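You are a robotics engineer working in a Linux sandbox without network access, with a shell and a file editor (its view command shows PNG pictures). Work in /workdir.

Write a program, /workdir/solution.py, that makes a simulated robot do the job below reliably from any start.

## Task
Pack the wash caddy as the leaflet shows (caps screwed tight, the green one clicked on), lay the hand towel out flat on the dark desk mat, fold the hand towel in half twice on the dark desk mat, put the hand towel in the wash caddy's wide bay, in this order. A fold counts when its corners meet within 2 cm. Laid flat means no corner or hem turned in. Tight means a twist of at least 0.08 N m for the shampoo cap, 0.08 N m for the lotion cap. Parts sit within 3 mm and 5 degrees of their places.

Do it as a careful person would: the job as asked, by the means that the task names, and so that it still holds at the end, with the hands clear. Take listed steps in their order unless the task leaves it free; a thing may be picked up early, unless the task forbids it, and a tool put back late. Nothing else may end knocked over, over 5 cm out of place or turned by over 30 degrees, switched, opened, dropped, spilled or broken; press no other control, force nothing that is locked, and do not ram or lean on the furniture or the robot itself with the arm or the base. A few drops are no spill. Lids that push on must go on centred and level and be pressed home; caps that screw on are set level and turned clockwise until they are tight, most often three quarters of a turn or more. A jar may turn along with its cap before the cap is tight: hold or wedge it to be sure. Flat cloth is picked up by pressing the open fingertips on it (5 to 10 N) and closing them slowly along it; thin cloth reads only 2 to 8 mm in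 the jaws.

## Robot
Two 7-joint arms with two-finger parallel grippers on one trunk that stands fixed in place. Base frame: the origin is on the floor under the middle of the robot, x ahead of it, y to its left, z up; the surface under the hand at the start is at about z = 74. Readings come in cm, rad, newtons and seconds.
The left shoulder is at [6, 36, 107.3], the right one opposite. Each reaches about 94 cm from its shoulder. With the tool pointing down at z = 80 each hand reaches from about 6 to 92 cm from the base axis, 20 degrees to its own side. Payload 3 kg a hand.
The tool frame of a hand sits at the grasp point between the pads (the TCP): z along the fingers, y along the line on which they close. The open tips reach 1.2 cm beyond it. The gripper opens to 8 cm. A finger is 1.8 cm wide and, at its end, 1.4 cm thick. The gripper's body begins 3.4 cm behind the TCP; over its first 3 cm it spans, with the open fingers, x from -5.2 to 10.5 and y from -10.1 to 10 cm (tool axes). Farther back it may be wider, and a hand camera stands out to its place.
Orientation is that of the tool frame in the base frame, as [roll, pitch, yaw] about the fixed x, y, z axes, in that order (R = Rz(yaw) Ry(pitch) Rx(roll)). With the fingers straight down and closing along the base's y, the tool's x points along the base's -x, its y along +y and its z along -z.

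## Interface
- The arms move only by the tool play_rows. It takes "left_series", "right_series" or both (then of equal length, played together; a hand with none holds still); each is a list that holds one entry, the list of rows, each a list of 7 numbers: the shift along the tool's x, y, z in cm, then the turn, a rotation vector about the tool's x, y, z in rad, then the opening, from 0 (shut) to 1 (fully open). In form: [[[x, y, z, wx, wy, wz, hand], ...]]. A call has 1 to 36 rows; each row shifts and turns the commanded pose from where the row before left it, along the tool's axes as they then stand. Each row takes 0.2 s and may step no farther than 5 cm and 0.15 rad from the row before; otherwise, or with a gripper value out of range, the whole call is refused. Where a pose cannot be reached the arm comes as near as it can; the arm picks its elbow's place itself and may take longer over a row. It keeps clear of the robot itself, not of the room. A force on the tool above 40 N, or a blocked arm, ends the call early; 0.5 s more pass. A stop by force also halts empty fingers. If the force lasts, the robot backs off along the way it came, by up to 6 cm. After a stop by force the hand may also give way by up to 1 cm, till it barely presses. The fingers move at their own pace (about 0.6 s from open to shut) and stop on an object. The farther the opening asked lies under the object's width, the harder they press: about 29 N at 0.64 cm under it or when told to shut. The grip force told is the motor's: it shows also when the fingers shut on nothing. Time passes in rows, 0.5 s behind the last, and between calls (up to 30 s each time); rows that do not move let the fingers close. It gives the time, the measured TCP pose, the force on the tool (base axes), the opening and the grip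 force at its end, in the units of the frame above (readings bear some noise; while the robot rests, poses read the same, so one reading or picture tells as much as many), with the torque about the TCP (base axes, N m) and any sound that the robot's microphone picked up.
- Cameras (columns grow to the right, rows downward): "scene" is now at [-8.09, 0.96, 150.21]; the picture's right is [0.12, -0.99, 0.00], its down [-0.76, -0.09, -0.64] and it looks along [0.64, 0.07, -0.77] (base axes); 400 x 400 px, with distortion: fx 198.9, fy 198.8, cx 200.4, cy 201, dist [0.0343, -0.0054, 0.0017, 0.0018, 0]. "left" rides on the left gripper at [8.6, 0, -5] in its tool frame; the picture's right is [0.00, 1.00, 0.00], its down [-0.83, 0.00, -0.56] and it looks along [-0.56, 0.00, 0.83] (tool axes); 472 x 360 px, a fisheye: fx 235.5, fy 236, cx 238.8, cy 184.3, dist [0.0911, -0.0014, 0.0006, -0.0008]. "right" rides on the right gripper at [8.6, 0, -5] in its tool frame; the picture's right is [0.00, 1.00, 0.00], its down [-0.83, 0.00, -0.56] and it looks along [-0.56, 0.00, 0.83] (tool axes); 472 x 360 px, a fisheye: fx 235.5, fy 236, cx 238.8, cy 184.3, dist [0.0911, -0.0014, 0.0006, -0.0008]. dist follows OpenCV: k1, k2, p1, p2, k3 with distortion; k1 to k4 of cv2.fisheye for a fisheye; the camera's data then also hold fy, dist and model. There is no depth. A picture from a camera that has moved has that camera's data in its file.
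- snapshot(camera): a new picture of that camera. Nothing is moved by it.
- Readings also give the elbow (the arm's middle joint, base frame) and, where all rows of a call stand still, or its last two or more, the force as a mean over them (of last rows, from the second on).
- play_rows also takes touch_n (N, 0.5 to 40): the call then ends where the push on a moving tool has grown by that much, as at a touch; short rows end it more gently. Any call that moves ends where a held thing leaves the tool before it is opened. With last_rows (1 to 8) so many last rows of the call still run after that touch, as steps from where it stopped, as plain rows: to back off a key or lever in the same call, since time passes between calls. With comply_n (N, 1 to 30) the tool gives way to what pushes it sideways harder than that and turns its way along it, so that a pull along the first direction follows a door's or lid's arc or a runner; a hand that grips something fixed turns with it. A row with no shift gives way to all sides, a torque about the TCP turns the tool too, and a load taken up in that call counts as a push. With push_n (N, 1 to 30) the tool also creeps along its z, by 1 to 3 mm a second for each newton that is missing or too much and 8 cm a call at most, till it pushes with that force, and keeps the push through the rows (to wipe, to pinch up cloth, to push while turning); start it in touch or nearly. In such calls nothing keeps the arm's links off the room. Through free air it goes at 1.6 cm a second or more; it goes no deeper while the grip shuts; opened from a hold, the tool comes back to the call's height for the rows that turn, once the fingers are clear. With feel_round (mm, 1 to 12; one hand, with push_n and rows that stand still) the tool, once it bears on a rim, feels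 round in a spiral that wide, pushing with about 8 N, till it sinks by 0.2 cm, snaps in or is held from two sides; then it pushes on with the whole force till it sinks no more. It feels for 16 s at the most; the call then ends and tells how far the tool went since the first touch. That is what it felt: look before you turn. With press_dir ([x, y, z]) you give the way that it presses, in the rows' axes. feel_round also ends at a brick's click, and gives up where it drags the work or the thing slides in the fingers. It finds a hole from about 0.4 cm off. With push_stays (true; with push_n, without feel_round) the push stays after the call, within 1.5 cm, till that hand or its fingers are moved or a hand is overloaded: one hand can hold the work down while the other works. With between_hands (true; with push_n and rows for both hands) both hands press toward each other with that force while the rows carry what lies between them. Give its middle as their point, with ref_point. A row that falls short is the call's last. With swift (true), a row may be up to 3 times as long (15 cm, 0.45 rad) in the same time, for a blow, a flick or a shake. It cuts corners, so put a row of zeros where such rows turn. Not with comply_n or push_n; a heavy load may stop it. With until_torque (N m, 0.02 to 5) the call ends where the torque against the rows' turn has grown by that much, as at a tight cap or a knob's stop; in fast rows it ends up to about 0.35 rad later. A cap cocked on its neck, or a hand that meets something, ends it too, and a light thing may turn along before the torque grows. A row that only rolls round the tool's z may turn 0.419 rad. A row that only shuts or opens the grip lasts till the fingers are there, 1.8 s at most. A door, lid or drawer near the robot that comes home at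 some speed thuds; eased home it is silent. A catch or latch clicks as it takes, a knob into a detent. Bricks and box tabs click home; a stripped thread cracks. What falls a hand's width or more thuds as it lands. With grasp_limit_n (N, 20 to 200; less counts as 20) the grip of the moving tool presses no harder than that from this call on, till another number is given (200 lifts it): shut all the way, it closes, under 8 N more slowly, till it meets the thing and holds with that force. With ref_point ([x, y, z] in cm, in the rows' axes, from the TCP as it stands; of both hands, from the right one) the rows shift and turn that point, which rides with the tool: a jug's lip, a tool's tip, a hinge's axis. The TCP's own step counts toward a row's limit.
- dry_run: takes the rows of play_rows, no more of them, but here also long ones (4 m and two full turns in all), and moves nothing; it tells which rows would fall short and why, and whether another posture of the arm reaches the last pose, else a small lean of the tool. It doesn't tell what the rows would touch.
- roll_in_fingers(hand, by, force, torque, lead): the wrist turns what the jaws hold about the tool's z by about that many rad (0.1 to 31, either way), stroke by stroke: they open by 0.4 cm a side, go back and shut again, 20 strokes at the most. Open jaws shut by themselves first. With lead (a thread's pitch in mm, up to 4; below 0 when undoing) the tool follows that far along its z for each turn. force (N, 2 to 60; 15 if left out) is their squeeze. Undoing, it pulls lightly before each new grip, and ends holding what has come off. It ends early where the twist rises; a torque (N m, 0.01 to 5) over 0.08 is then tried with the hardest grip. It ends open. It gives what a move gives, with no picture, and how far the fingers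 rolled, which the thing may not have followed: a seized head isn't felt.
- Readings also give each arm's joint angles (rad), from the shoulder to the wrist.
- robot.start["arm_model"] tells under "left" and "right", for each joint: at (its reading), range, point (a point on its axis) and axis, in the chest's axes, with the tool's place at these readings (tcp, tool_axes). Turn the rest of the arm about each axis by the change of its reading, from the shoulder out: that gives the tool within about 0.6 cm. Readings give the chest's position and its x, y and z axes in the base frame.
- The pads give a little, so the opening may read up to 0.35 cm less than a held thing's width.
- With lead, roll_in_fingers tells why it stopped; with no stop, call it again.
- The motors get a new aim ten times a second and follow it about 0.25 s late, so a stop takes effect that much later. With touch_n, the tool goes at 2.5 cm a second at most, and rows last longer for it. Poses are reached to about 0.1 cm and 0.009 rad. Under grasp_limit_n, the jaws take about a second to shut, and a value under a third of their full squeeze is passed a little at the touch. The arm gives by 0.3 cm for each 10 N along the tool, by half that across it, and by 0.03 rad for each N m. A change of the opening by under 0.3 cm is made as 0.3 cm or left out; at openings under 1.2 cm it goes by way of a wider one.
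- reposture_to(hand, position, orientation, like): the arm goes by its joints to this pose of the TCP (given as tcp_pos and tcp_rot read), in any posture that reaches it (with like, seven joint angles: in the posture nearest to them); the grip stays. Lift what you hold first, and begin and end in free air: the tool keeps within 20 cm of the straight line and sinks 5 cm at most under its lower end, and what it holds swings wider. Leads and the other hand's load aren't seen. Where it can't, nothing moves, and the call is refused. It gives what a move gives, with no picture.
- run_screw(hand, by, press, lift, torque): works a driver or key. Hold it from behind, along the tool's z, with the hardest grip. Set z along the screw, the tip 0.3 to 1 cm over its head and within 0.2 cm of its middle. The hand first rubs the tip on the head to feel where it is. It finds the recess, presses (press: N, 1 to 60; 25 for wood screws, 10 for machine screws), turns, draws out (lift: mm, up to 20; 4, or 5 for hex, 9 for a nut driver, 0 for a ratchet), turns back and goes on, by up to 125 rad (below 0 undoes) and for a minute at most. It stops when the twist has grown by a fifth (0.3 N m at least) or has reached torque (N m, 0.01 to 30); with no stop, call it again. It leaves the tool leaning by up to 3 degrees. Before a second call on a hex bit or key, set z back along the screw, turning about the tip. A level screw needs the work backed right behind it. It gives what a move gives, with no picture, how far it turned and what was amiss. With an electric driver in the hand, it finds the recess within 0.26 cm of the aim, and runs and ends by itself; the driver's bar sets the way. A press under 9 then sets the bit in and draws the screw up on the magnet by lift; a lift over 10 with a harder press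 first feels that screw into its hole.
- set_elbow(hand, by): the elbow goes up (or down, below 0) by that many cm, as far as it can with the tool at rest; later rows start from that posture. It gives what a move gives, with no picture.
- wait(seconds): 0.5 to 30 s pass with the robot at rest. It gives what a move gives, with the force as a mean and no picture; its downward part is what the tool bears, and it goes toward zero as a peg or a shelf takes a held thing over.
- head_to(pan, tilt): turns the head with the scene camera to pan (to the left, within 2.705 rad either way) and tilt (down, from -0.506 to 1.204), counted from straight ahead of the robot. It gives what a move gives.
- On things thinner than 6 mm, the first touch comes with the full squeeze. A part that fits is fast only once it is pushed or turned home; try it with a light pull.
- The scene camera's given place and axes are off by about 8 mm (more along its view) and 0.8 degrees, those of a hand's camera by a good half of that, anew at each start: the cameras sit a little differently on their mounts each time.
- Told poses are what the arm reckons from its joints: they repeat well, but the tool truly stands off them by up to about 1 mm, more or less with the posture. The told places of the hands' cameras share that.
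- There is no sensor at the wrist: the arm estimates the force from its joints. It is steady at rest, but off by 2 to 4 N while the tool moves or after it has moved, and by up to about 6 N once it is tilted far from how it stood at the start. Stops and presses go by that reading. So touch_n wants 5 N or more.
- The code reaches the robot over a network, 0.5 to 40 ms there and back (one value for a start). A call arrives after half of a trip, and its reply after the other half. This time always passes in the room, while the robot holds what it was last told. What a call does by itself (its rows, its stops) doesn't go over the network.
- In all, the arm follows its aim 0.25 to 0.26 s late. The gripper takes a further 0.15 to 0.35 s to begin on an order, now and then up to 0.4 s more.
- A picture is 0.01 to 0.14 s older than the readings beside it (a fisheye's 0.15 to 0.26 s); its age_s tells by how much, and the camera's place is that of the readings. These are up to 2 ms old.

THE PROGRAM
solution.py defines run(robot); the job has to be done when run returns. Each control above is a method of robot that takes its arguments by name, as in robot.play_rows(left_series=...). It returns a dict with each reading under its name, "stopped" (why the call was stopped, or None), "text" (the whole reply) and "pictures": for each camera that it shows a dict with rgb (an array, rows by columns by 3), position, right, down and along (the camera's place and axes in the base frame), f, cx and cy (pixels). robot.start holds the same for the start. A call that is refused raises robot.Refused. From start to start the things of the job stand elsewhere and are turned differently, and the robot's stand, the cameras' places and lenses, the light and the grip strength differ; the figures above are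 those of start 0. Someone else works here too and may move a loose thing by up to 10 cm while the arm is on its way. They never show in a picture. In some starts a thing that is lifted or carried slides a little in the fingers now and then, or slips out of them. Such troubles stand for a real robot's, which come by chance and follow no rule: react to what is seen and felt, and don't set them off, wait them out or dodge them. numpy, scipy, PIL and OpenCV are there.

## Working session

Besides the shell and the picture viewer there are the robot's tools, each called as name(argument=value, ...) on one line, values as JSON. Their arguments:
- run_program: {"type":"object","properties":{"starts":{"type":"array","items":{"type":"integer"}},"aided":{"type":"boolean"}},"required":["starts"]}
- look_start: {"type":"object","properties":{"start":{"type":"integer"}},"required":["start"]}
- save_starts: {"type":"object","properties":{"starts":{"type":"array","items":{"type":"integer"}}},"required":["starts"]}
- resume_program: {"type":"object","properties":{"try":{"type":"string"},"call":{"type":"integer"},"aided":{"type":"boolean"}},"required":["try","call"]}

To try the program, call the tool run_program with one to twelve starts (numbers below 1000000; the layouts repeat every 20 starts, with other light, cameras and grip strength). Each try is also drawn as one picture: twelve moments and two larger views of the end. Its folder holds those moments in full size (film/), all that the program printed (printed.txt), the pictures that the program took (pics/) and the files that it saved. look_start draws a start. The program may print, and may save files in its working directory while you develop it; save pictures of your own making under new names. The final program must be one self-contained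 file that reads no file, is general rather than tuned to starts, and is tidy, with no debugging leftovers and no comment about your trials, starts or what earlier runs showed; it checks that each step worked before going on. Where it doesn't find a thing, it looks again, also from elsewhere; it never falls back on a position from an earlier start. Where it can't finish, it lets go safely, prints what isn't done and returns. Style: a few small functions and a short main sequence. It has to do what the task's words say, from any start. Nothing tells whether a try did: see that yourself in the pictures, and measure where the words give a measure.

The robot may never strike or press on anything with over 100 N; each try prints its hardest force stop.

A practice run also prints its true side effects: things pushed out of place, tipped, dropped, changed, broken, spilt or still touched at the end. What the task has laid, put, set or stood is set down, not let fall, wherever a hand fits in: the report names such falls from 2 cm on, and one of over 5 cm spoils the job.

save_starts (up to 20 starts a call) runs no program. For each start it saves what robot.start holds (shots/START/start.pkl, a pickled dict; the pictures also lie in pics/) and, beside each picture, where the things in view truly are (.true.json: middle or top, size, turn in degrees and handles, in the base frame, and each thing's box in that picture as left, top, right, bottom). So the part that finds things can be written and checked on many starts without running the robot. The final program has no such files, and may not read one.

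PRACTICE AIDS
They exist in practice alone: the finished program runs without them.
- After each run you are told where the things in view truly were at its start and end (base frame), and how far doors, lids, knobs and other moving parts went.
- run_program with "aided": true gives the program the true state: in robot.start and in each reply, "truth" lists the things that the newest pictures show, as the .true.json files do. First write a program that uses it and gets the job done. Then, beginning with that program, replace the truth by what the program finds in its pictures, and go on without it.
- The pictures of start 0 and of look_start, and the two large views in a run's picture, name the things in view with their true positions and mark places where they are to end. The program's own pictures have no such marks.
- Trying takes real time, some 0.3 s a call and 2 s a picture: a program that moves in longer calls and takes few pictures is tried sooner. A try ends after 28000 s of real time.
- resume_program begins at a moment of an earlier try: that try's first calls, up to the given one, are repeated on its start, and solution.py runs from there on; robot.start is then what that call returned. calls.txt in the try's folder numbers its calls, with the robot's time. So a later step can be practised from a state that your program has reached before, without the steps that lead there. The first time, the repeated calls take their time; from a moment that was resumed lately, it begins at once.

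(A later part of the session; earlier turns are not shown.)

```bash
cd /workdir; cat dev/toweldo.py
```

```text
# ---------------------------------------------------------------- handling the towel

CLOTH_GRIP = TABLE + TIP + 0.13  # the TCP's height with the fingertips just off the mat
INSET = 1.6  # a hem is gripped this far from its corner
HEM_GRIPS = {1: (5.0, 3.5, 0.085, 0.13), 2: (6.0, 4.3, 0.13, 0.2)}  # layers: opening, bite, leans
FOLDED_SIZES = {1: (14.5, 43.0), 2: (14.6, 21.3)}  # folds: the outline's width and length
TRIES = {"hem": 4, "diagonal": 1, "faint hem": 1, "hang": 2}  # how often a way of spreading is tried before the towel is hung anew

Desk = namedtuple("Desk", "near left caddy")  # the mat's near and left edges, and the middle of the caddy's left rim
Grip = namedtuple("Grip", "hand start end opening force", defaults=[7])  # start, end: the poses before and after the fingers close


def is_clear(desk, p):
    """Whether the hand's body keeps off the caddy and off what stands behind that."""
    body = p[:3] + np.array([(10.5, 3, -3.4), (10.5, -3, -3.4), (3.2, 10, -3.4), (3.2, -10, -3.4), (-3.2, 10, -3.4),
                             (-3.2, -10, -3.4), (-5.2, 0, -3.4), (0, 5, 1), (0, -5, 1)]) @ tool_axes(p).T
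    x, y = (body[:, :2] - desk.caddy).T
    return not np.any(((y < 0.8) & (body[:, 2] < CADDY_RIM + 0.8)) | ((y < 10.5) & (x > 15 + 0.36 * (body[:, 2] - TABLE))))


def first_grip(desk, hand, yaw, opening, start, end):
    """The grip that closes across yaw, turned round or pitched as far as reach and room need; or None."""
    arm = start[:2] - hand.shoulder[:2]
    best = 0.2 * np.sign(toward(yaw) @ left_of(arm)) * (norm(arm) < 50)  # close in, an upright hand would straighten the wrist
    for pitch, half_turns in product(sorted(np.arange(-0.35, 0.36, 0.05), key=lambda a: abs(a - best)), (0, -1, 1)):
        poses = [p + pose((0, 0), 0, yaw + np.pi * half_turns, pitch * toward(yaw)) for p in (start, end)]
        if all(hand.reaches(p) and is_clear(desk, p) for p in poses):
            return Grip(hand, *poses, opening)


def hem_grip(desk, hand, point, outward, yaw, layers=1):
    """One finger holds the cloth down while the other, on the mat, scoops the hem up against it."""
    opening, bite, lean, last_lean = HEM_GRIPS[layers]
    return first_grip(desk, hand, yaw, opening, pose(point + outward * (opening / 2 - bite), CLOTH_GRIP, 0, lean * outward),
                      pose(point - outward * bite, CLOTH_GRIP, 0, last_lean * outward))


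def tip_grip(desk, hand, tip):
    """Takes a clean corner by one of its hems, any other tip by a ridge that runs out into it."""
    inward = heading(tip.inward)
    if tip.square:
        grips = [hem_grip(desk, hand, tip.point + INSET * toward(inward + by), -toward(inward - by), inward + by) for by in (np.pi / 4, -np.pi / 4)]
        return min(filter(None, grips), key=lambda grip: norm(grip.start[4:]), default=None)
    p = pose(tip.point + 2.2 * tip.inward, CLOTH_GRIP)
    return next(filter(None, (first_grip(desk, hand, inward + by, 4.0, p, p) for by in (0, 0.3, -0.3, 0.6, -0.6))), None)


def park(hand, desk):
    """Takes the hand out of the other's way: the right one beyond the caddy, the left one to the mat's end."""
    here = hand.pose
    x = max(desk.caddy[0] - 3, 42)
    y = desk.left - 10 if hand.name == "left" else desk.caddy[1] - 44
    if norm(here[:2] - (x, y)) > 12 or here[2] < TABLE + 20:
        hand.go(hand.eased(shifted(here, z=5)), hand.eased(pose((x, here[1]), TABLE + 24, here[3])), hand.eased(pose((x, y), TABLE + 26)))


def approach(grip, desk):
    hand, goal = grip.hand, grip.start
    y = min(goal[1], desk.caddy[1] + 12) if hand.name == "right" else goal[1]  # low down, the right hand keeps under the left elbow
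    over = pose((min(goal[0], max(desk.caddy[0], 45)), y), TABLE + 18, goal[3])
    hand.go(hand.eased(over), hand.eased(shifted(goal, z=9)), hand.eased(shifted(goal, z=5)), opening=grip.opening)


def close_on_cloth(hand, start, end, opening, force):
    """Presses the open fingertips on the cloth and closes them slowly along it."""
    lowest = shifted(start, z=0.9 * norm(start[4:]) * np.all(start == end) - 0.5 * np.any(start != end))
    astride = hand.touch(lowest, 5) < lowest[2] + 0.12 and np.all(start == end)  # both fingers are beside a narrow tip
    push = {} if astride else {"push_n": force, "press_dir": (-tool_axes(start)[2]).tolist()}
    hand.go(rest=2 + int(max(hand.pose[2] - CLOTH_GRIP, 0) / 0.35), **push)
    start, end = hand.pose, hand.pose + end - start
    for _ in range(3):
        shares = np.minimum(np.arange(opening - hand.gap + 0.5, opening + 1.75, 0.5) / opening, 1)
        try:
            return hand.go(*(start + share * (end - start) for share in shares), opening=opening * (1 - shares), **push)
        except Trouble as trouble:
            log('SNAG', trouble)
    raise Trouble("the fingertips catch on the mat")


def pinch(desk, grips, least=0.1, most=8.0):
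    """Takes hold of the cloth, which must then read between least and most in the jaws."""
    for grip in grips[::-1]:
        approach(grip, desk)
    for grip in grips:
        close_on_cloth(*grip)
    hands = [grip.hand for grip in grips]
    hands[0].rig.go({hand: [hand.eased(shifted(hand.pose, z=1.5))] for hand in hands}, step=0.75, rest=1)
    log('PINCH', [hand.gap for hand in hands])
    if not all(least < hand.gap < most for hand in hands):
        raise Trouble("the pinch got too little or too much cloth")


def let_go(rig, opening=5.0, leave=(0.0, 0.0)):
    """Opens the shut hands and lifts them off the towel."""
    hands = [hand for hand in (rig.left, rig.right) if hand.opening == 0]
    rig.go({hand: [hand.pose] for hand in hands}, opening=opening, rest=2)
    rig.go({hand: [hand.eased(shifted(hand.pose, leave, 5))] for hand in hands}, step=2.0)


def set_down(rig, desk):
    """After a mishap: lays what the hands still hold of the towel on the mat and frees them."""
    hands = [hand for hand in (rig.left, rig.right) if hand.holds and hand.pose[2] > TABLE + 5]
    with suppress(Trouble):
        if len(hands) == 1 and hands[0].pose[1] < desk.caddy[1] + 10:
            hands[0].go(*route(hands[0], pose((desk.near + 22, desk.caddy[1] + 25), TABLE + 24, hands[0].pose[3]), 0)[:2])
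        if hands:
            rig.go({hand: [hand.eased(pose(hand.pose[:2] + [3, 0], TABLE + 5, hand.pose[3]))] for hand in hands}, step=2.0)
    for hand in (rig.left, rig.right):
        if hand.pose[2] < TABLE + 2:
            hand.go(shifted(hand.pose, z=1))
        hand.withdraw(TABLE + 8)


def carry(rig, ways, **options):
    rig.go({hand: [hand.eased(p) for p in way] for hand, way in ways.items()}, **options)
    if not all(hand.holds for hand in ways):
        raise Trouble("the towel slipped out of the fingers")


def look_down(hand, middle, find):
    """A view from above the middle, or else from beside it, and what find makes of that."""
    for offset in ((0, 0), (-5, -12), (5, 8)):
        view = hand.look(*route(hand, pose(middle + offset, TABLE + 32, 0.0, (0.38, 0.0)), 0)[1:], opening=8)
        with suppress(Trouble):
            return view, find(view)
    raise Trouble("cannot see the towel on the mat")


def find_desk(rig, kit):
    """Finds the mat's edges from several sides, which also tells the errors of the left hand's camera."""
    hand = rig.left
    middle = find_with_head(rig, towel_middle)
    *views, corner = look_down(hand, middle + [0, 9], partial(rough_mat_corner, middle=middle))
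    for x, y, yaw in ((22, -14, 1.3), (20, -16, -0.1), (18, -22, -1.5), (15, -17, -2.7), (14, -44, -2.7)):
        views.append(hand.look(hand.eased(pose(corner + [x, y], TABLE + 17, yaw, 0.2 * toward(yaw)))))
    return Desk(*fit_mat(views, corner), placed([0, 24.25, 0], kit["caddy"])[:2])


def see_towel(rig, desk, height=TABLE + 0.3):
    """The towel from above, with the hands clear of it."""
    hand = rig.left
    try:
        park(rig.right, desk)
    except Trouble:
        park(hand, desk)
        park(rig.right, desk)
    low, high = np.array([desk.near - 4, desk.caddy[1] - 8]), np.array([desk.near + 50, desk.left + 4])
    view, towel = look_down(hand, np.array([desk.near + 25, desk.left - 28]), partial(Towel, low=low, high=high, height=height))
    hand.unwind()
    rig.right.unwind()
    spy_towel(rig, view, towel, desk)
    return towel


def work_line(rig, desk):
    """Where the flat towel's near right corner is to lie, and the way its near hem runs, so that both hands get at it."""
    for skew in np.arange(0, 0.25, 0.01):
        corner, along = np.array([desk.near + 3.5, desk.caddy[1] + 13 + 20 * skew]), toward(np.pi / 2 - skew)
        if norm(corner + (LONG - INSET) * along - rig.left.shoulder[:2]) > 31:
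            break
    return corner, along


def hang_and_drag(rig, desk, grip, inward):
    """Lifts the towel by one tip, from which the cloth lies inward, and draws it out into a strip."""
    hand = grip.hand
    first, last = np.array([desk.near + 34, desk.left - 9]), np.array([desk.near + 10, desk.caddy[1] + 14])
    pinch(desk, [grip])
    yaw = grip.end[3] + wrap(heading(first - last) - heading(inward))
    yaw = min(yaw + np.array([-2, 0, 2]) * np.pi, key=lambda a: abs(a - np.mean(hand.yaws(last))))
    way = [pose(first + share * (last - first), TABLE + z, yaw) for share, z in ((0, 53), (0, 48), (0.57, 22), (0.87, 8), (1, 2))]
    carry(rig, {hand: [shifted(hand.pose, z=14), *way]})
    let_go(rig, 4.0)


def unfold(rig, desk, spot):
    """Lifts a badly folded towel by its top layer, so that it falls open."""
    p = rig.left.eased(pose(spot, CLOTH_GRIP, -np.pi / 2))
    hang_and_drag(rig, desk, Grip(rig.left, p, p, 3.0), toward(-np.pi / 2))


def stretch_and_lay(rig, desk, grips, span, depth, start, along, feel=True):
    """Lifts the towel by two corners, pulls it taut to about span and draws it out depth cm away from the robot.

    Its trailing side is to lie on the line that runs from start, below the right hand, along.
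    """
    pinch(desk, grips)
    right, left = rig.right, rig.left
    across = left.pose[:2] - right.pose[:2]
    yaws = {hand: hand.pose[3] + wrap(heading(along) - heading(across)) for hand in (right, left)}

    def both(width, *stations):
        return {hand: [pose(start + (span + side * width) / 2 * along - x * left_of(along), TABLE + z, yaws[hand]) for x, z in stations]
                for hand, side in ((right, -1), (left, 1))}

    top = (-2.5, depth + 3.5)
    carry(rig, {hand: [shifted(hand.pose, z=10)] for hand in (right, left)})
    carry(rig, both(min(norm(across), span) - 2, top), rest=2)
    if feel:
        carry(rig, both(span + 2, top), step=0.5, touch_n=6)
    width = norm(left.pose[:3] - right.pose[:3]) - 0.4 if feel else span + 1.7
    log('TAUT', width)
    carry(rig, both(width, (-2.5, depth - 0.5), (0.38 * depth, 0.68 * depth), (0.8 * depth, 7), (depth, 2.3)), step=3)
    let_go(rig)


def long_hems(towel):
    """The pairs of tips, right one first, between which a long hem may lie, with the share of it that shows."""
    for pair in combinations(towel.tips, 2):
        a, b = sorted(pair, key=lambda tip: tip.point[1])
        if 34 < norm(a.point - b.point) < LONG + 3 and (a.square or b.square):
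            yield a, b, towel.edge_between(a.point, b.point)


def hem_grips(rig, desk, towel, a, b):
    """The grips of the right and the left hand at the ends of a hem."""
    along = unit(b.point - a.point)
    outward = left_of(along) * np.sign(left_of(along) @ (a.point - towel.middle))
    return [hem_grip(desk, hand, tip.point + INSET * way, outward, heading(way)) if tip.square else tip_grip(desk, hand, tip)
            for hand, tip, way in ((rig.right, a, along), (rig.left, b, -along))]


def hem_moves(rig, desk, towel, name, least, spread):
    """Lays a towel of at least that spread anew by a long hem of which at least that share shows; clean and near ones first."""
    corner, along = work_line(rig, desk)
    hems = [(min(shows, 0.75) + a.square * b.square / 10 - (a.point + b.point)[0] / 2000, a, b) 
            for a, b, shows in long_hems(towel) if shows > least and towel.spread > spread]
    for _, a, b in sorted(hems, key=lambda hem: -hem[0]):
        grips = hem_grips(rig, desk, towel, a, b)
        if all(grips):
            yield name, partial(stretch_and_lay, rig, desk, grips, LONG - 2 * INSET, SHORT - 2, corner + INSET * along, along,
                                not (a.square and b.square and norm(a.point - b.point) > LONG - 1.5))


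def diagonal_moves(rig, desk, towel):
    """Stretches a strip by its ends, which lays two flaps open."""
    start = np.array([desk.near + 3, desk.caddy[1] + 12.5])
    along = unit(np.array([max(start[0] + 2, 36), start[1] + 45]) - start)
    for pair in sorted(combinations(towel.tips, 2), key=lambda pair: -norm(pair[0].point - pair[1].point)):
        a, b = sorted(pair, key=lambda tip: tip.point[1])
        grips = [tip_grip(desk, rig.right, a), tip_grip(desk, rig.left, b)]
        if norm(a.point - b.point) > LONG + 2 and b.point[1] - a.point[1] > 25 and all(grips):
            yield "diagonal", partial(stretch_and_lay, rig, desk, grips, 45.0, 21.0, start, along)


def hanging_moves(rig, desk, towel, stale):
    """Hangs the towel by a tip that stands far out, though not by one just let go at the stale places."""
    def promise(tip):
        return norm(tip.point - towel.middle) + tip.square - 30 * any(norm(tip.point - place) < 7 for place in stale)

    middle = Tip(towel.middle, toward(1.0), np.pi, False)
    for tip in [*sorted(towel.tips, key=promise, reverse=True), middle]:
        if grip := tip_grip(desk, rig.left, tip):
            yield "hang", partial(hang_and_drag, rig, desk, grip, tip.inward)


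def quad(towel):
    """The four corners: near right, far right, far left, near left."""
    box = cv2.boxPoints(cv2.minAreaRect(np.float32(towel.outline)))
    box = box[np.argsort([heading(p - towel.middle) for p in box])]
    tips = np.array([tip.point for tip in towel.tips]).reshape(-1, 2)
    return np.array([tips[norm(tips - p).argmin()] if np.any(norm(tips - p) < 3) else p for p in box])


def is_flat(towel):
    corners = quad(towel)
    sides = norm(np.roll(corners, -1, axis=0) - corners)
    log('FLAT?', sides, towel.spread, [t.square for t in towel.tips], towel.creases(0.7))
    return (len(towel.tips) == 4 and all(tip.square for tip in towel.tips) and towel.spread > 0.96
            and np.all(np.abs(sides - [SHORT, LONG, SHORT, LONG]) < 1.2) and towel.creases(0.7) < 3)


def fold_grips(rig, desk, towel):
    """The grips for the first fold, if the towel lies flat and where the hands can fold it."""
    if not is_flat(towel):
        return None
    corners = quad(towel)
    a, b = (Tip(point, None, np.pi / 2, True) for point in corners[[0, 3]])
    grips = hem_grips(rig, desk, towel, a, b)
    corner, along = work_line(rig, desk)
    return all(grips) and norm(corners[[0, 3]] - [corner, corner + LONG * along]).max() < 7 and grips


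def spreading_move(rig, desk, towel, past, stale):
    """The most promising way to spread the towel further, after the past ones: its name and the move."""
    moves = [*hem_moves(rig, desk, towel, "hem", 0.75, 0.5), *diagonal_moves(rig, desk, towel),
             *hem_moves(rig, desk, towel, "faint hem", 0.42, 0.33), *hanging_moves(rig, desk, towel, stale)]
    if not moves:
        raise Trouble("the towel is out of reach")
    log('MOVES', [m[0] for m in moves])
    return min(moves, key=lambda move: (past.count(move[0]) >= TRIES[move[0]], past == ["hang"] and move[0] != "diagonal"))


def fold_lengthwise(rig, desk, towel):
    """Both hands lay the near hem on the far one."""
    corners = quad(towel)
    grips = fold_grips(rig, desk, towel)
    along = unit(corners[2] - corners[1])
    away = -left_of(along)
    pinch(desk, grips, 0.35, 0.65)
    spy_cloth('G1', rig.right, rig.left)
    span = norm(rig.left.pose[:2] - rig.right.pose[:2])
    ways = {}
    for grip, side in zip(grips, (-1, 1)):
        first, last = grip.hand.pose[:2], corners[1:3].mean(axis=0) + (side * span / 2 - 0.55) * along - (3.45 + 0.5 * side) * away
        ways[grip.hand] = [pose(first + share * (last - first), TABLE + z, grip.end[3], (grip.end[4:] @ along) * along)
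                           for share, z in ((0.3, 9.5), (0.55, 10.5), (0.8, 7.5), (1, 3.0))]
    carry(rig, ways, step=1.5, rest=2)
    spy_cloth('REL1', rig.right, rig.left)
    let_go(rig)


def end_point(towel, corners, end, depth):
    """The point of the strip's right (0) or left (3) end that lies depth from its closed side."""
    inward = unit(corners[3 - end] - corners[end])
    across = left_of(unit(corners[0] - corners[3]))
    x, y = (towel.outline - corners[end]) @ across, (towel.outline - corners[end]) @ inward
    depth += np.median(x[(np.abs(x) < 4) & (np.abs(y - 4) < 2)])
    return corners[end] + depth * across + np.median(y[(np.abs(x - depth) < 1.5) & (y < 8)]) * inward


def fold_crosswise(rig, desk, towel):
    """The left hand lays the left end on the right one."""
    corners = quad(towel)
    start, goal = (end_point(towel, corners, end, 9.3) for end in (3, 0))
    way = unit(goal - start)
    log('ENDS', start, goal, corners)
    grip = hem_grip(desk, rig.left, start, -way, heading(left_of(way)), 2)
    if not grip:
        raise Trouble("the towel's end is out of reach")
    pinch(desk, [grip], 0.5, 0.95)
    spy_cloth('G2', rig.left)
    first, last = rig.left.pose[:2], goal - 3.55 * way + 0.3 * left_of(way)
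    carry(rig, {rig.left: [pose(first + share * (last - first), TABLE + z, grip.end[3], lean * way) for share, z, lean in
                           ((0.35, 13.5, 0.6), (0.6, 14.5, 1.0), (0.87, 10.5, 1.0), (1, 5.0, 0.55))]}, step=1.5, rest=2)
    spy_cloth('REL2', rig.left)
    let_go(rig, 7.0, 2 * way)


def is_folded(towel, folds):
    """Whether the towel has the size that so many neat folds give it, with no hem or ridge across it."""
    log('FOLDED?', towel.size(), towel.spread, towel.creases(2.2))
    return np.all(np.abs(towel.size() - FOLDED_SIZES[folds]) < 1.25) and towel.creases(2.2) < 4


def spread_ridge(hand, way):
    """Lowers the pinched ridge, strokes it flat that way with the opening finger and lifts the hand off."""
    hand.touch(shifted(hand.pose, z=TABLE + 2 - hand.pose[2]), 8)
    hand.press(8, 6)
    spy_cloth('REL3', hand)
    widths, here = np.linspace(hand.gap, 8, 12), hand.pose
    hand.go(*(shifted(here, (width - widths[0]) / 2 * way) for width in widths), opening=widths, rest=2,
            push_n=8, press_dir=(-tool_axes(here)[2]).tolist())
    hand.go(hand.eased(shifted(hand.pose, -way, 6)), step=2)


def lay_in_bay(rig, desk, caddy, towel):
    """The left hand pinches up a ridge near the packet's closed end and draws the packet in over the bay's rim."""
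    hand, corners = rig.left, quad(towel)
    closed, other = corners[2:].mean(axis=0), corners[:2].mean(axis=0)
    way, along = unit(closed - other), toward(caddy[3])
    heel = closed - 10.5 * way - 2.6 * left_of(way)
    pinch(desk, [Grip(hand, *(pose(heel + by * way, CLOTH_GRIP, heading(way) - np.pi / 2) for by in (4.0, 0.5)), 8.0, 20)])
    spy_cloth('G3', hand)
    if hand.gap < 1.65:
        spread_ridge(hand, way)
        raise Trouble("the pinch missed the lowest layer")
    here, spot = hand.pose, placed([BAY[0] + 0.5, BAY[1] - 2, 0], caddy)[:2]
    last = hand.eased(pose(spot + 3 * along, TABLE + 3.5, heading(along) - np.pi / 2))
    rise = [pose(here[:2] - back * way, TABLE + z, here[3]) for back, z in ((2, 8.5), (6, 15.5), (7, 26))]
    over, *descent = (pose(spot - back * along, TABLE + z, last[3], lean * along if lean else last[4:]) for back, z, lean in
                      ((18.5, 26, 0.25), (18.5, 14, 0.25), (12, 11, 0.12), (6, 9, 0), (0, 6.5, 0)))
    carry(rig, {hand: rise}, step=2)
    carry(rig, {hand: [over]}, step=2.5, rest=2)
    spy_cloth('H3', hand)
    carry(rig, {hand: descent}, step=1.3)
    with suppress(Trouble):  # the look that follows tells how the packet lies
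        spread_ridge(hand, along)


def put_in_bay(rig, desk, kit, towel):
    """Lays the packet in the bay and tells whether it lies neatly there; if not, takes it back to the mat."""
    hand, caddy = rig.left, survey(rig.right, kit)["caddy"]
    park(rig.right, desk)
    lay_in_bay(rig, desk, caddy, towel)
    bay = placed([*BAY, 0], caddy)[:2]
    view = hand.look(*route(hand, pose(bay, TABLE + 22, -1.2, 0.3 * toward(-1.2)), 0), opening=8)
    towel = Towel(view, bay - 18, bay + 18, TABLE + 2)
    spy_towel(rig, view, towel, desk)
    bay_looks(hand, bay)
    if not is_folded(towel, 2) or norm(towel.middle - bay) > 4:
        unfold(rig, desk, bay + np.clip(towel.middle - bay, -1.5, 1.5))
        return False
    return True


def stow_towel(rig, kit):
    """Looks at the towel and makes the move that its state calls for, until it lies folded in the bay."""
    desk = find_desk(rig, kit)
    log('DESK', desk, rig.left.mount.round(3).tolist())
    past, stale, folds, smooth = [], [], 0, False
    for _ in range(32):
        towel = see_towel(rig, desk, TABLE + 0.3 + 0.45 * folds)
        if folds and not is_folded(towel, folds):
            name, move = "hang", partial(unfold, rig, desk, towel.middle)
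        elif folds == 2:
            name, move = "bay", partial(put_in_bay, rig, desk, kit, towel)
        elif folds == 1:
            name, move = "fold", partial(fold_crosswise, rig, desk, towel)
        elif smooth and fold_grips(rig, desk, towel):
            name, move = "fold", partial(fold_lengthwise, rig, desk, towel)
        else:
            name, move = spreading_move(rig, desk, towel, past, stale)
        log('MOVE', name)
        past = [*past, name] if name in ("hem", "diagonal", "faint hem") else [name]
        try:
            if move():
                return
            folds, smooth = folds + 1 if name == "fold" else 0, name == "hem" and towel.spread > 0.93
        except Trouble as trouble:
            print("trying again:", trouble); log('TROUBLE', trouble)
            set_down(rig, desk)
            smooth = False
        stale = [hand.pose[:2] for hand in (rig.left, rig.right)]
    raise Trouble("the towel is not folded neatly" if folds < 2 else "the towel is folded but not in the bay")
```

```bash
cd /workdir; cat dev/kitsee.py dev/kitdo.py
```

```text
# ---------------------------------------------------------------- finding the kit
# A kit maps "caddy", ("bottle", colour) and ("cap", colour) to [x, y, z of the foot, yaw].
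# The caddy's place is that of its middle socket.

SOCKETS = {"pink": 8.2, "green": -8.2, "blue": 0.0}  # along the caddy, as the leaflet shows them
BAY = (0.0, 14.35)
CADDY_FLOOR, CADDY_RIM, TRAY_FLOOR = TABLE + 0.6, TABLE + 4.7, TABLE + 0.4
BOTTLE_HEIGHT = {"pink": 10.0, "green": 11.6, "blue": 10.0}
CAP_HEIGHT = {"pink": 2.0, "green": 3.6, "blue": 2.0}
CAP_HOME = {"pink": 8.4, "green": 8.5, "blue": 8.4}  # a closed cap's rim above the bottle's foot

Solid = namedtuple("Solid", "thing colour points clean")  # clean: the heights at which its outline is fitted
Marks = namedtuple("Marks", "view thing points normals edges sought")


def prism(*rings):
    """The vertices of a square prism with rounded edges, from (half width, radius, height) rings."""
    angles = np.linspace(0, np.pi / 2, 6) + np.arange(4)[:, None] * np.pi / 2
    signs = np.sign(toward(angles.mean(axis=1))).T[:, None]
    return np.vstack([level(((half - r) * signs + r * toward(angles.T).T).reshape(-1, 2), z) for half, r, z in rings])


def kit_solids():
    for colour, along in SOCKETS.items():
        yield Solid("caddy", colour, prism((2.3, 0.01, 0), (2.3, 0.01, 4.1)) + [along, 0, 0], (2.8, 9))
        yield Solid(("bottle", colour), colour, prism((1.78, 0.5, 0), (1.78, 0.5, 8.32), (1.3, 0.05, 8.65)), (4.5, 9))
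        yield Solid(("bottle", colour), colour, prism((1.1, 1.1, 8.7), (1.1, 1.1, BOTTLE_HEIGHT[colour])), (0, 0))
        yield Solid(("cap", colour), colour, prism((1.45, 1.45, 0), (1.45, 1.45, CAP_HEIGHT[colour])), (0.3, 9))


SOLIDS = list(kit_solids())


def placed(points, place):
    return np.asarray(points) @ turn([0, 0, place[3]]).T + place[:3]


def socket(kit, colour):
    return placed([SOCKETS[colour], 0, 0], kit["caddy"])


def outline(view, solid, kit):
    """The solid's own vertices that make its outline in the view, and that outline in pixels."""
    points = placed(solid.points, kit[solid.thing])
    rays = view.rays(points)
    hull = cv2.convexHull(np.float32(rays[:, :2] / np.maximum(rays[:, 2:], 0.1)), returnPoints=False)[:, 0]
    return solid.points[hull], np.float32(view.project(points[hull]))


def share_seen(views, masks, places, heights):
    """For each place, the share of the views whose mask is set there at these heights."""
    values = np.array([view.at(mask, level(places, z)) for view, mask in zip(views, masks) for z in heights])
    return np.nansum(values, axis=0) / np.maximum(np.isfinite(values).sum(axis=0), 0.7 * len(values))


def kit_middle(view):
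    """Where the three colours lie closest together on the table."""
    places = grid((65, 0), 70, 1.0)
    near = [gaussian_filter(share_seen([view], [view.mask(c)], places, [TABLE + 4]), 7) for c in SOCKETS]
    score, middle = peak(np.min(near, axis=0), places)
    return middle if score > 0.02 else None


def search_kit(views, middle, spacing=0.3):
    """The rough places of those things that the views agree on."""
    places = grid(middle, 27, spacing)
    masks = {colour: [view.mask(colour) for view in views] for colour in SOCKETS}

    def fill(colour, heights, width):
        return uniform_filter(share_seen(views, masks[colour], places, heights), int(width / spacing) | 1)

    rims = {colour: fill(colour, [CADDY_RIM - 0.3], 4.8) for colour in SOCKETS}
    rows = [(sum(np.sqrt(np.roll(np.maximum(rims[c], 0), np.rint(-along * toward(yaw) / spacing).astype(int), (0, 1)))
                 for c, along in SOCKETS.items()), yaw) for yaw in np.arange(-1.0, 1.01, 0.05)]
    scores, yaw = max(rows, key=lambda entry: entry[0].max())
    score, xy = peak(scores, places)
    kit = {"caddy": np.array([*xy, CADDY_FLOOR, yaw])} if score > 1.5 else {}
    for colour in SOCKETS:
        score, xy = peak(fill(colour, TABLE + np.array([6.0, 7.5, 8.8]), 3.3), places)
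        if score < 0.5:
            continue
        packed = "caddy" in kit and norm(xy - socket(kit, colour)[:2]) < 1.5
        kit["bottle", colour] = np.array([*xy, CADDY_FLOOR if packed else TRAY_FLOOR, yaw])
        capped = share_seen(views, masks[colour], grid(xy, 0.4, 0.2), [CADDY_FLOOR + BOTTLE_HEIGHT[colour]]).mean()
        for (view, mask), solid in product(zip(views, masks[colour]), SOLIDS):
            if solid.colour == colour and solid.thing in kit:
                cv2.fillConvexPoly(mask, np.int32(outline(view, solid, kit)[1]), 0)
        loose, spot = peak(fill(colour, TRAY_FLOOR + CAP_HEIGHT[colour] * np.array([0.4, 0.9]), 2.1), places)
        if max(capped, loose) > 0.45:
            kit["cap", colour] = np.r_[spot, TRAY_FLOOR, 0] if loose > capped else np.r_[xy, CADDY_FLOOR + CAP_HOME[colour], 0]
    return kit


def outline_marks(view, kit, width):
    """For each solid: points of its free outline, their normals in the picture and the edge pixels found there."""
    solids = [solid for solid in SOLIDS if solid.thing in kit]
    shapes = [outline(view, solid, kit) for solid in solids]
    depths = [norm(view.rays(placed(solid.points.mean(axis=0), kit[solid.thing]))) for solid in solids]
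    for solid, (vertices, pixels), depth in zip(solids, shapes, depths):
        run = np.r_[0, np.cumsum(norm(np.roll(pixels, -1, axis=0) - pixels))]
        stations = np.linspace(0, run[-1], 60, endpoint=False) + [[0], [0.3]]
        own = np.stack([np.interp(stations, run, np.r_[axis, axis[0]]) for axis in vertices.T], axis=-1)
        here, next_to = view.project(placed(own, kit[solid.thing]))
        normals = left_of(unit(next_to - here))
        normals *= np.sign(np.sum(normals * (here - pixels.mean(axis=0)), axis=1))[:, None]
        edges, found = colour_edges(view, solid.colour, here, normals, width)
        free = (own[0, :, 2] > solid.clean[0]) & (own[0, :, 2] < solid.clean[1])
        for other, (_, cover), other_depth in zip(solids, shapes, depths):
            if other is not solid and (other_depth < depth or other.colour == solid.colour):
                free &= np.array([cv2.pointPolygonTest(cover, point, True) < -2 for point in here.tolist()])
        yield Marks(view, solid.thing, own[0][free & found], normals[free & found], edges[free & found], free.sum())


def fit_kit(views, kit, calibrate=False):
    """Moves the things (and the camera on its mount) until their outlines lie on the colour edges."""
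    start = np.r_[views[0].mount, np.ravel(list(kit.values()))]
    heights = [0.01 if thing == "caddy" else 0.03 if place[2] < CADDY_RIM else 1.0 for thing, place in kit.items()]
    slack = np.r_[MOUNT_SLACK * calibrate, np.ravel([(1.0, 1.0, z, 0.3) for z in heights])]

    def misfit(values):
        places = dict(zip(kit, values[8:].reshape(-1, 4)))
        return np.concatenate([np.sum((m.view.project(placed(m.points, places[m.thing]), values[:8]) - m.edges) * m.normals, axis=1)
                               for m in marks])

    values = start
    for width in (8, 6, 4, 3, 2.5):
        marks = [mark for view in views for mark in outline_marks(view, kit, width)]
        values = robust_fit(misfit, values, start, slack, width / 5)
        kit = dict(zip(kit, values[8:].reshape(-1, 4)))
        views[0].mount[:] = values[:8]
    return kit


def support(views, kit, things, width=1.5):
    """The share of the things' free outline along which the views show a colour edge."""
    marks = [m for view in views for m in outline_marks(view, kit, width) if m.thing in things]
    return sum(len(m.points) for m in marks) / max(sum(m.sought for m in marks), 10)
# ---------------------------------------------------------------- packing the kit

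PACKING_ORDER = [("bottle", "pink"), ("bottle", "green"), ("bottle", "blue"), ("cap", "pink"), ("cap", "blue"), ("cap", "green")]
OVER_KIT = TABLE + 13.5  # what passes at this height clears the tallest bottle
SURVEY_POSES = [(-4, -2, 23, 1.6), (-2, 0, 24, 0.0), (3, 3, 23, -1.3), (-5, 7, 18, -0.3), (-5, -7, 18, 0.3),
                (6, -3, 19, 1.7), (0, 0, 31, 0.8), (0, 0, 31, -0.7), (0, 0, 27, 2.2)]  # x, y, z, yaw about the kit


def find_with_head(rig, find):
    """What find makes of the scene camera's picture; it turns the head until there is something."""
    for pan in (None, 0.0, -0.5, 0.5):
        if pan is not None:
            rig.call("head_to", pan=pan, tilt=0.9)
        found = find(View(rig.picture("scene")))
        if found is not None:
            return found
    raise Trouble("the head camera finds nothing")


def route(hand, goal, height):
    """The way to the goal: up to height, across and down."""
    height = max(height, goal[2])
    here = hand.pose
    return [hand.eased(shifted(here, z=max(height - here[2], 0))), hand.eased(shifted(goal, z=height - goal[2])), hand.eased(goal)]


def survey(hand, kit=None):
    """Finds the kit anew from several sides, and from further ones while a thing is missing.

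    The first survey, with no kit yet, takes more views and also finds the camera's errors.
    """
    middle = kit["caddy"][:2] + [0, -8] if kit else find_with_head(hand.rig, kit_middle)
    views = []
    for x, y, z, yaw in SURVEY_POSES:
        views.append(hand.look(*route(hand, pose(middle + [x, y], TABLE + z, yaw, 0.25 * toward(yaw)), 0), opening=8))
        if len(views) < (3 if kit else 6):
            continue
        found = search_kit(views, middle)
        found = found and fit_kit(views, found, calibrate=not kit)
        missing = [thing for thing in ["caddy", *PACKING_ORDER] if thing not in found or support(views, found, [thing]) < 0.35]
        log('SURVEY', [round(support(views, found, [thing]), 2) for thing in found])
        if not missing:
            return found
    raise Trouble(f"cannot find {missing} standing upright")


def recheck(view, kit, things):
    """Refines the things' places from a close view; they must not have moved."""
    fitted = fit_kit([view], kit)
    log('AIM', things, support([view], fitted, things), [(fitted[thing][:2] - kit[thing][:2]).round(2).tolist() for thing in things])
    if support([view], fitted, things) < 0.15:
        raise Trouble(f"{things[-1]} has moved")
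    for thing in things:
        if norm(fitted[thing][:2] - kit[thing][:2]) < 0.3:
            kit[thing] = (kit[thing] + fitted[thing]) / 2


def hold(thing, place):
    """The pose in which the hand holds the thing when that stands at the place."""
    kind, colour = thing
    if kind == "bottle":
        yaw = wrap(place[3], np.pi / 2)
        return pose(place, place[2] + BOTTLE_HEIGHT[colour] - 3.0, yaw, 0.25 * toward(yaw))
    if colour == "green":
        return pose(place, place[2] + 2.4, 0.0, (0.25, 0.0))
    return pose(place, place[2] + 1.7, np.pi / 2 if place[2] < CADDY_RIM else 0.0)


def grip_part(hand, kit, thing):
    """Closes the fingers on the thing; gives the pose of the grip."""
    width, clearance = (3.6, 7.0) if thing[0] == "bottle" else (2.9, 6.0)
    hover = shifted(hold(thing, kit[thing]), z=clearance)
    recheck(hand.look(*route(hand, hover, OVER_KIT + TIP), opening=width + 2.6), kit, [thing])
    grasp = hold(thing, kit[thing])
    hand.go(hand.eased(shifted(grasp, z=clearance - 2)))
    if hand.touch(grasp, 8) > grasp[2] + 0.5:
        raise Trouble(f"something is in the way of {thing}")
    hand.grip(0)
    if abs(hand.gap - width) > 0.35:
        raise Trouble(f"the grip missed {thing}")
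    return grasp


def ease_in(hand, goal, below):
    """Lowers what the hand holds toward the goal and coaxes it past a rim; tells whether the hand came below that height."""
    return hand.touch(goal) < below or hand.press(10, 6) < below or hand.press(8, 5, feel_round=3) < below


def insert_bottle(hand, kit, thing):
    seat = hold(thing, np.r_[socket(kit, thing[1]), kit["caddy"][3]])
    hand.go(*route(hand, shifted(seat, z=5.5), OVER_KIT + seat[2] - CADDY_FLOOR))
    spy(hand, 'over socket', thing, seat)
    if not ease_in(hand, shifted(seat, z=-0.8), seat[2] + 2.5):
        raise Trouble(f"{thing} does not go into its socket")
    if hand.pose[2] > seat[2] + 0.3:
        hand.press(10, 8)


def slide_in_fingers(view, hand, thing, height):
    """How far a cap that was gripped this high above its rim has since slid down."""
    def seen(slide):
        return support([view], {thing: np.r_[hand.pose[:2], hand.pose[2] - height - slide, 0]}, [thing], 5)

    slides = np.arange(-0.3, 1.3, 0.05)
    scores = np.array([seen(slide) for slide in slides])
    log('SLIDE', np.median(slides[scores >= scores.max() - 0.03]), scores.round(1))
    return np.median(slides[scores >= scores.max() - 0.03])


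def put_cap_on(hand, kit, thing):
    """Sets the cap level on its bottle's neck."""
    colour = thing[1]
    rim, neck = CADDY_FLOOR + CAP_HOME[colour], BOTTLE_HEIGHT[colour] - CAP_HOME[colour]
    home = hold(thing, np.r_[kit["bottle", colour][:2], rim, 0])
    view = hand.look(*route(hand, shifted(home, z=neck + 3.5), OVER_KIT + home[2] - rim))
    recheck(view, kit, ["caddy", ("bottle", colour)])
    home[:3] = *kit["bottle", colour][:2], home[2] + slide_in_fingers(view, hand, thing, home[2] - rim)
    for offset in ((0, 0), (0.2, 0), (-0.2, 0)):
        hand.go(shifted(home, offset, neck + 0.7), step=2.0)
        spy(hand, 'over neck', thing, home)
        if ease_in(hand, shifted(home, offset, -1.0), home[2] + 1.1):
            break
    if not -0.7 < hand.pose[2] - home[2] < 1.1:
        raise Trouble(f"{thing} does not sit on its neck")


def screw_tight(hand):
    for _ in range(3):
        reply = hand.rig.call("roll_in_fingers", hand=hand.name, by=16, force=20, torque=0.15, lead=3)
        if "rose to the torque" in reply["text"]:
            return
        if "nothing" in reply["text"]:
            break
    raise Trouble("the cap did not come tight")


def is_home(kit, thing):
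    kind, colour = thing
    if kind == "bottle":
        return norm(kit[thing][:2] - socket(kit, colour)[:2]) < 0.6
    return CADDY_RIM < kit[thing][2] < CADDY_FLOOR + CAP_HOME[colour] + 0.3


def bring(hand, kit, thing, grasp):
    """Takes the gripped thing to its place, or else back to where it stood."""
    hand.go(shifted(grasp, z=1.5), step=1.0)
    try:
        (insert_bottle if thing[0] == "bottle" else put_cap_on)(hand, kit, thing)
    except Trouble:
        if hand.holds and hand.gap > 2.5:
            hand.go(*route(hand, shifted(grasp, z=3), OVER_KIT + grasp[2] - TABLE))
            hand.touch(shifted(grasp, z=-0.5))
        raise


def pack_part(hand, kit, thing):
    """Puts a bottle in its socket, or a cap on its bottle and makes it fast."""
    snaps, resting = hand.rig.snaps, kit[thing][2] > CADDY_RIM
    grasp = grip_part(hand, kit, thing)
    if resting:
        ease_in(hand, shifted(grasp, z=-2), grasp[2] - kit[thing][2] + CADDY_FLOOR + CAP_HOME[thing[1]] + 1.1)
    else:
        bring(hand, kit, thing, grasp)
    if thing == ("cap", "green"):
        hand.press(30 if resting else 25, 12)
        if hand.rig.snaps == snaps and not resting:
            raise Trouble("the green cap did not click")
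    elif thing[0] == "cap":
        screw_tight(hand)


def pack_caddy(rig):
    hand, loose = rig.right, {thing for thing in PACKING_ORDER if thing[0] == "cap"}
    kit = survey(hand)
    for _ in range(14):
        spy_kit(hand, kit)
        thing = next((thing for thing in PACKING_ORDER if thing in loose or not is_home(kit, thing)), None)
        if thing is None:
            return kit
        try:
            pack_part(hand, kit, thing)
            loose.discard(thing)
        except Trouble as trouble:
            print("trying again:", trouble); log('TROUBLE', trouble)
        hand.withdraw(OVER_KIT + 3)
        kit = survey(hand, kit)
    raise Trouble(f"{thing} could not be packed")
```

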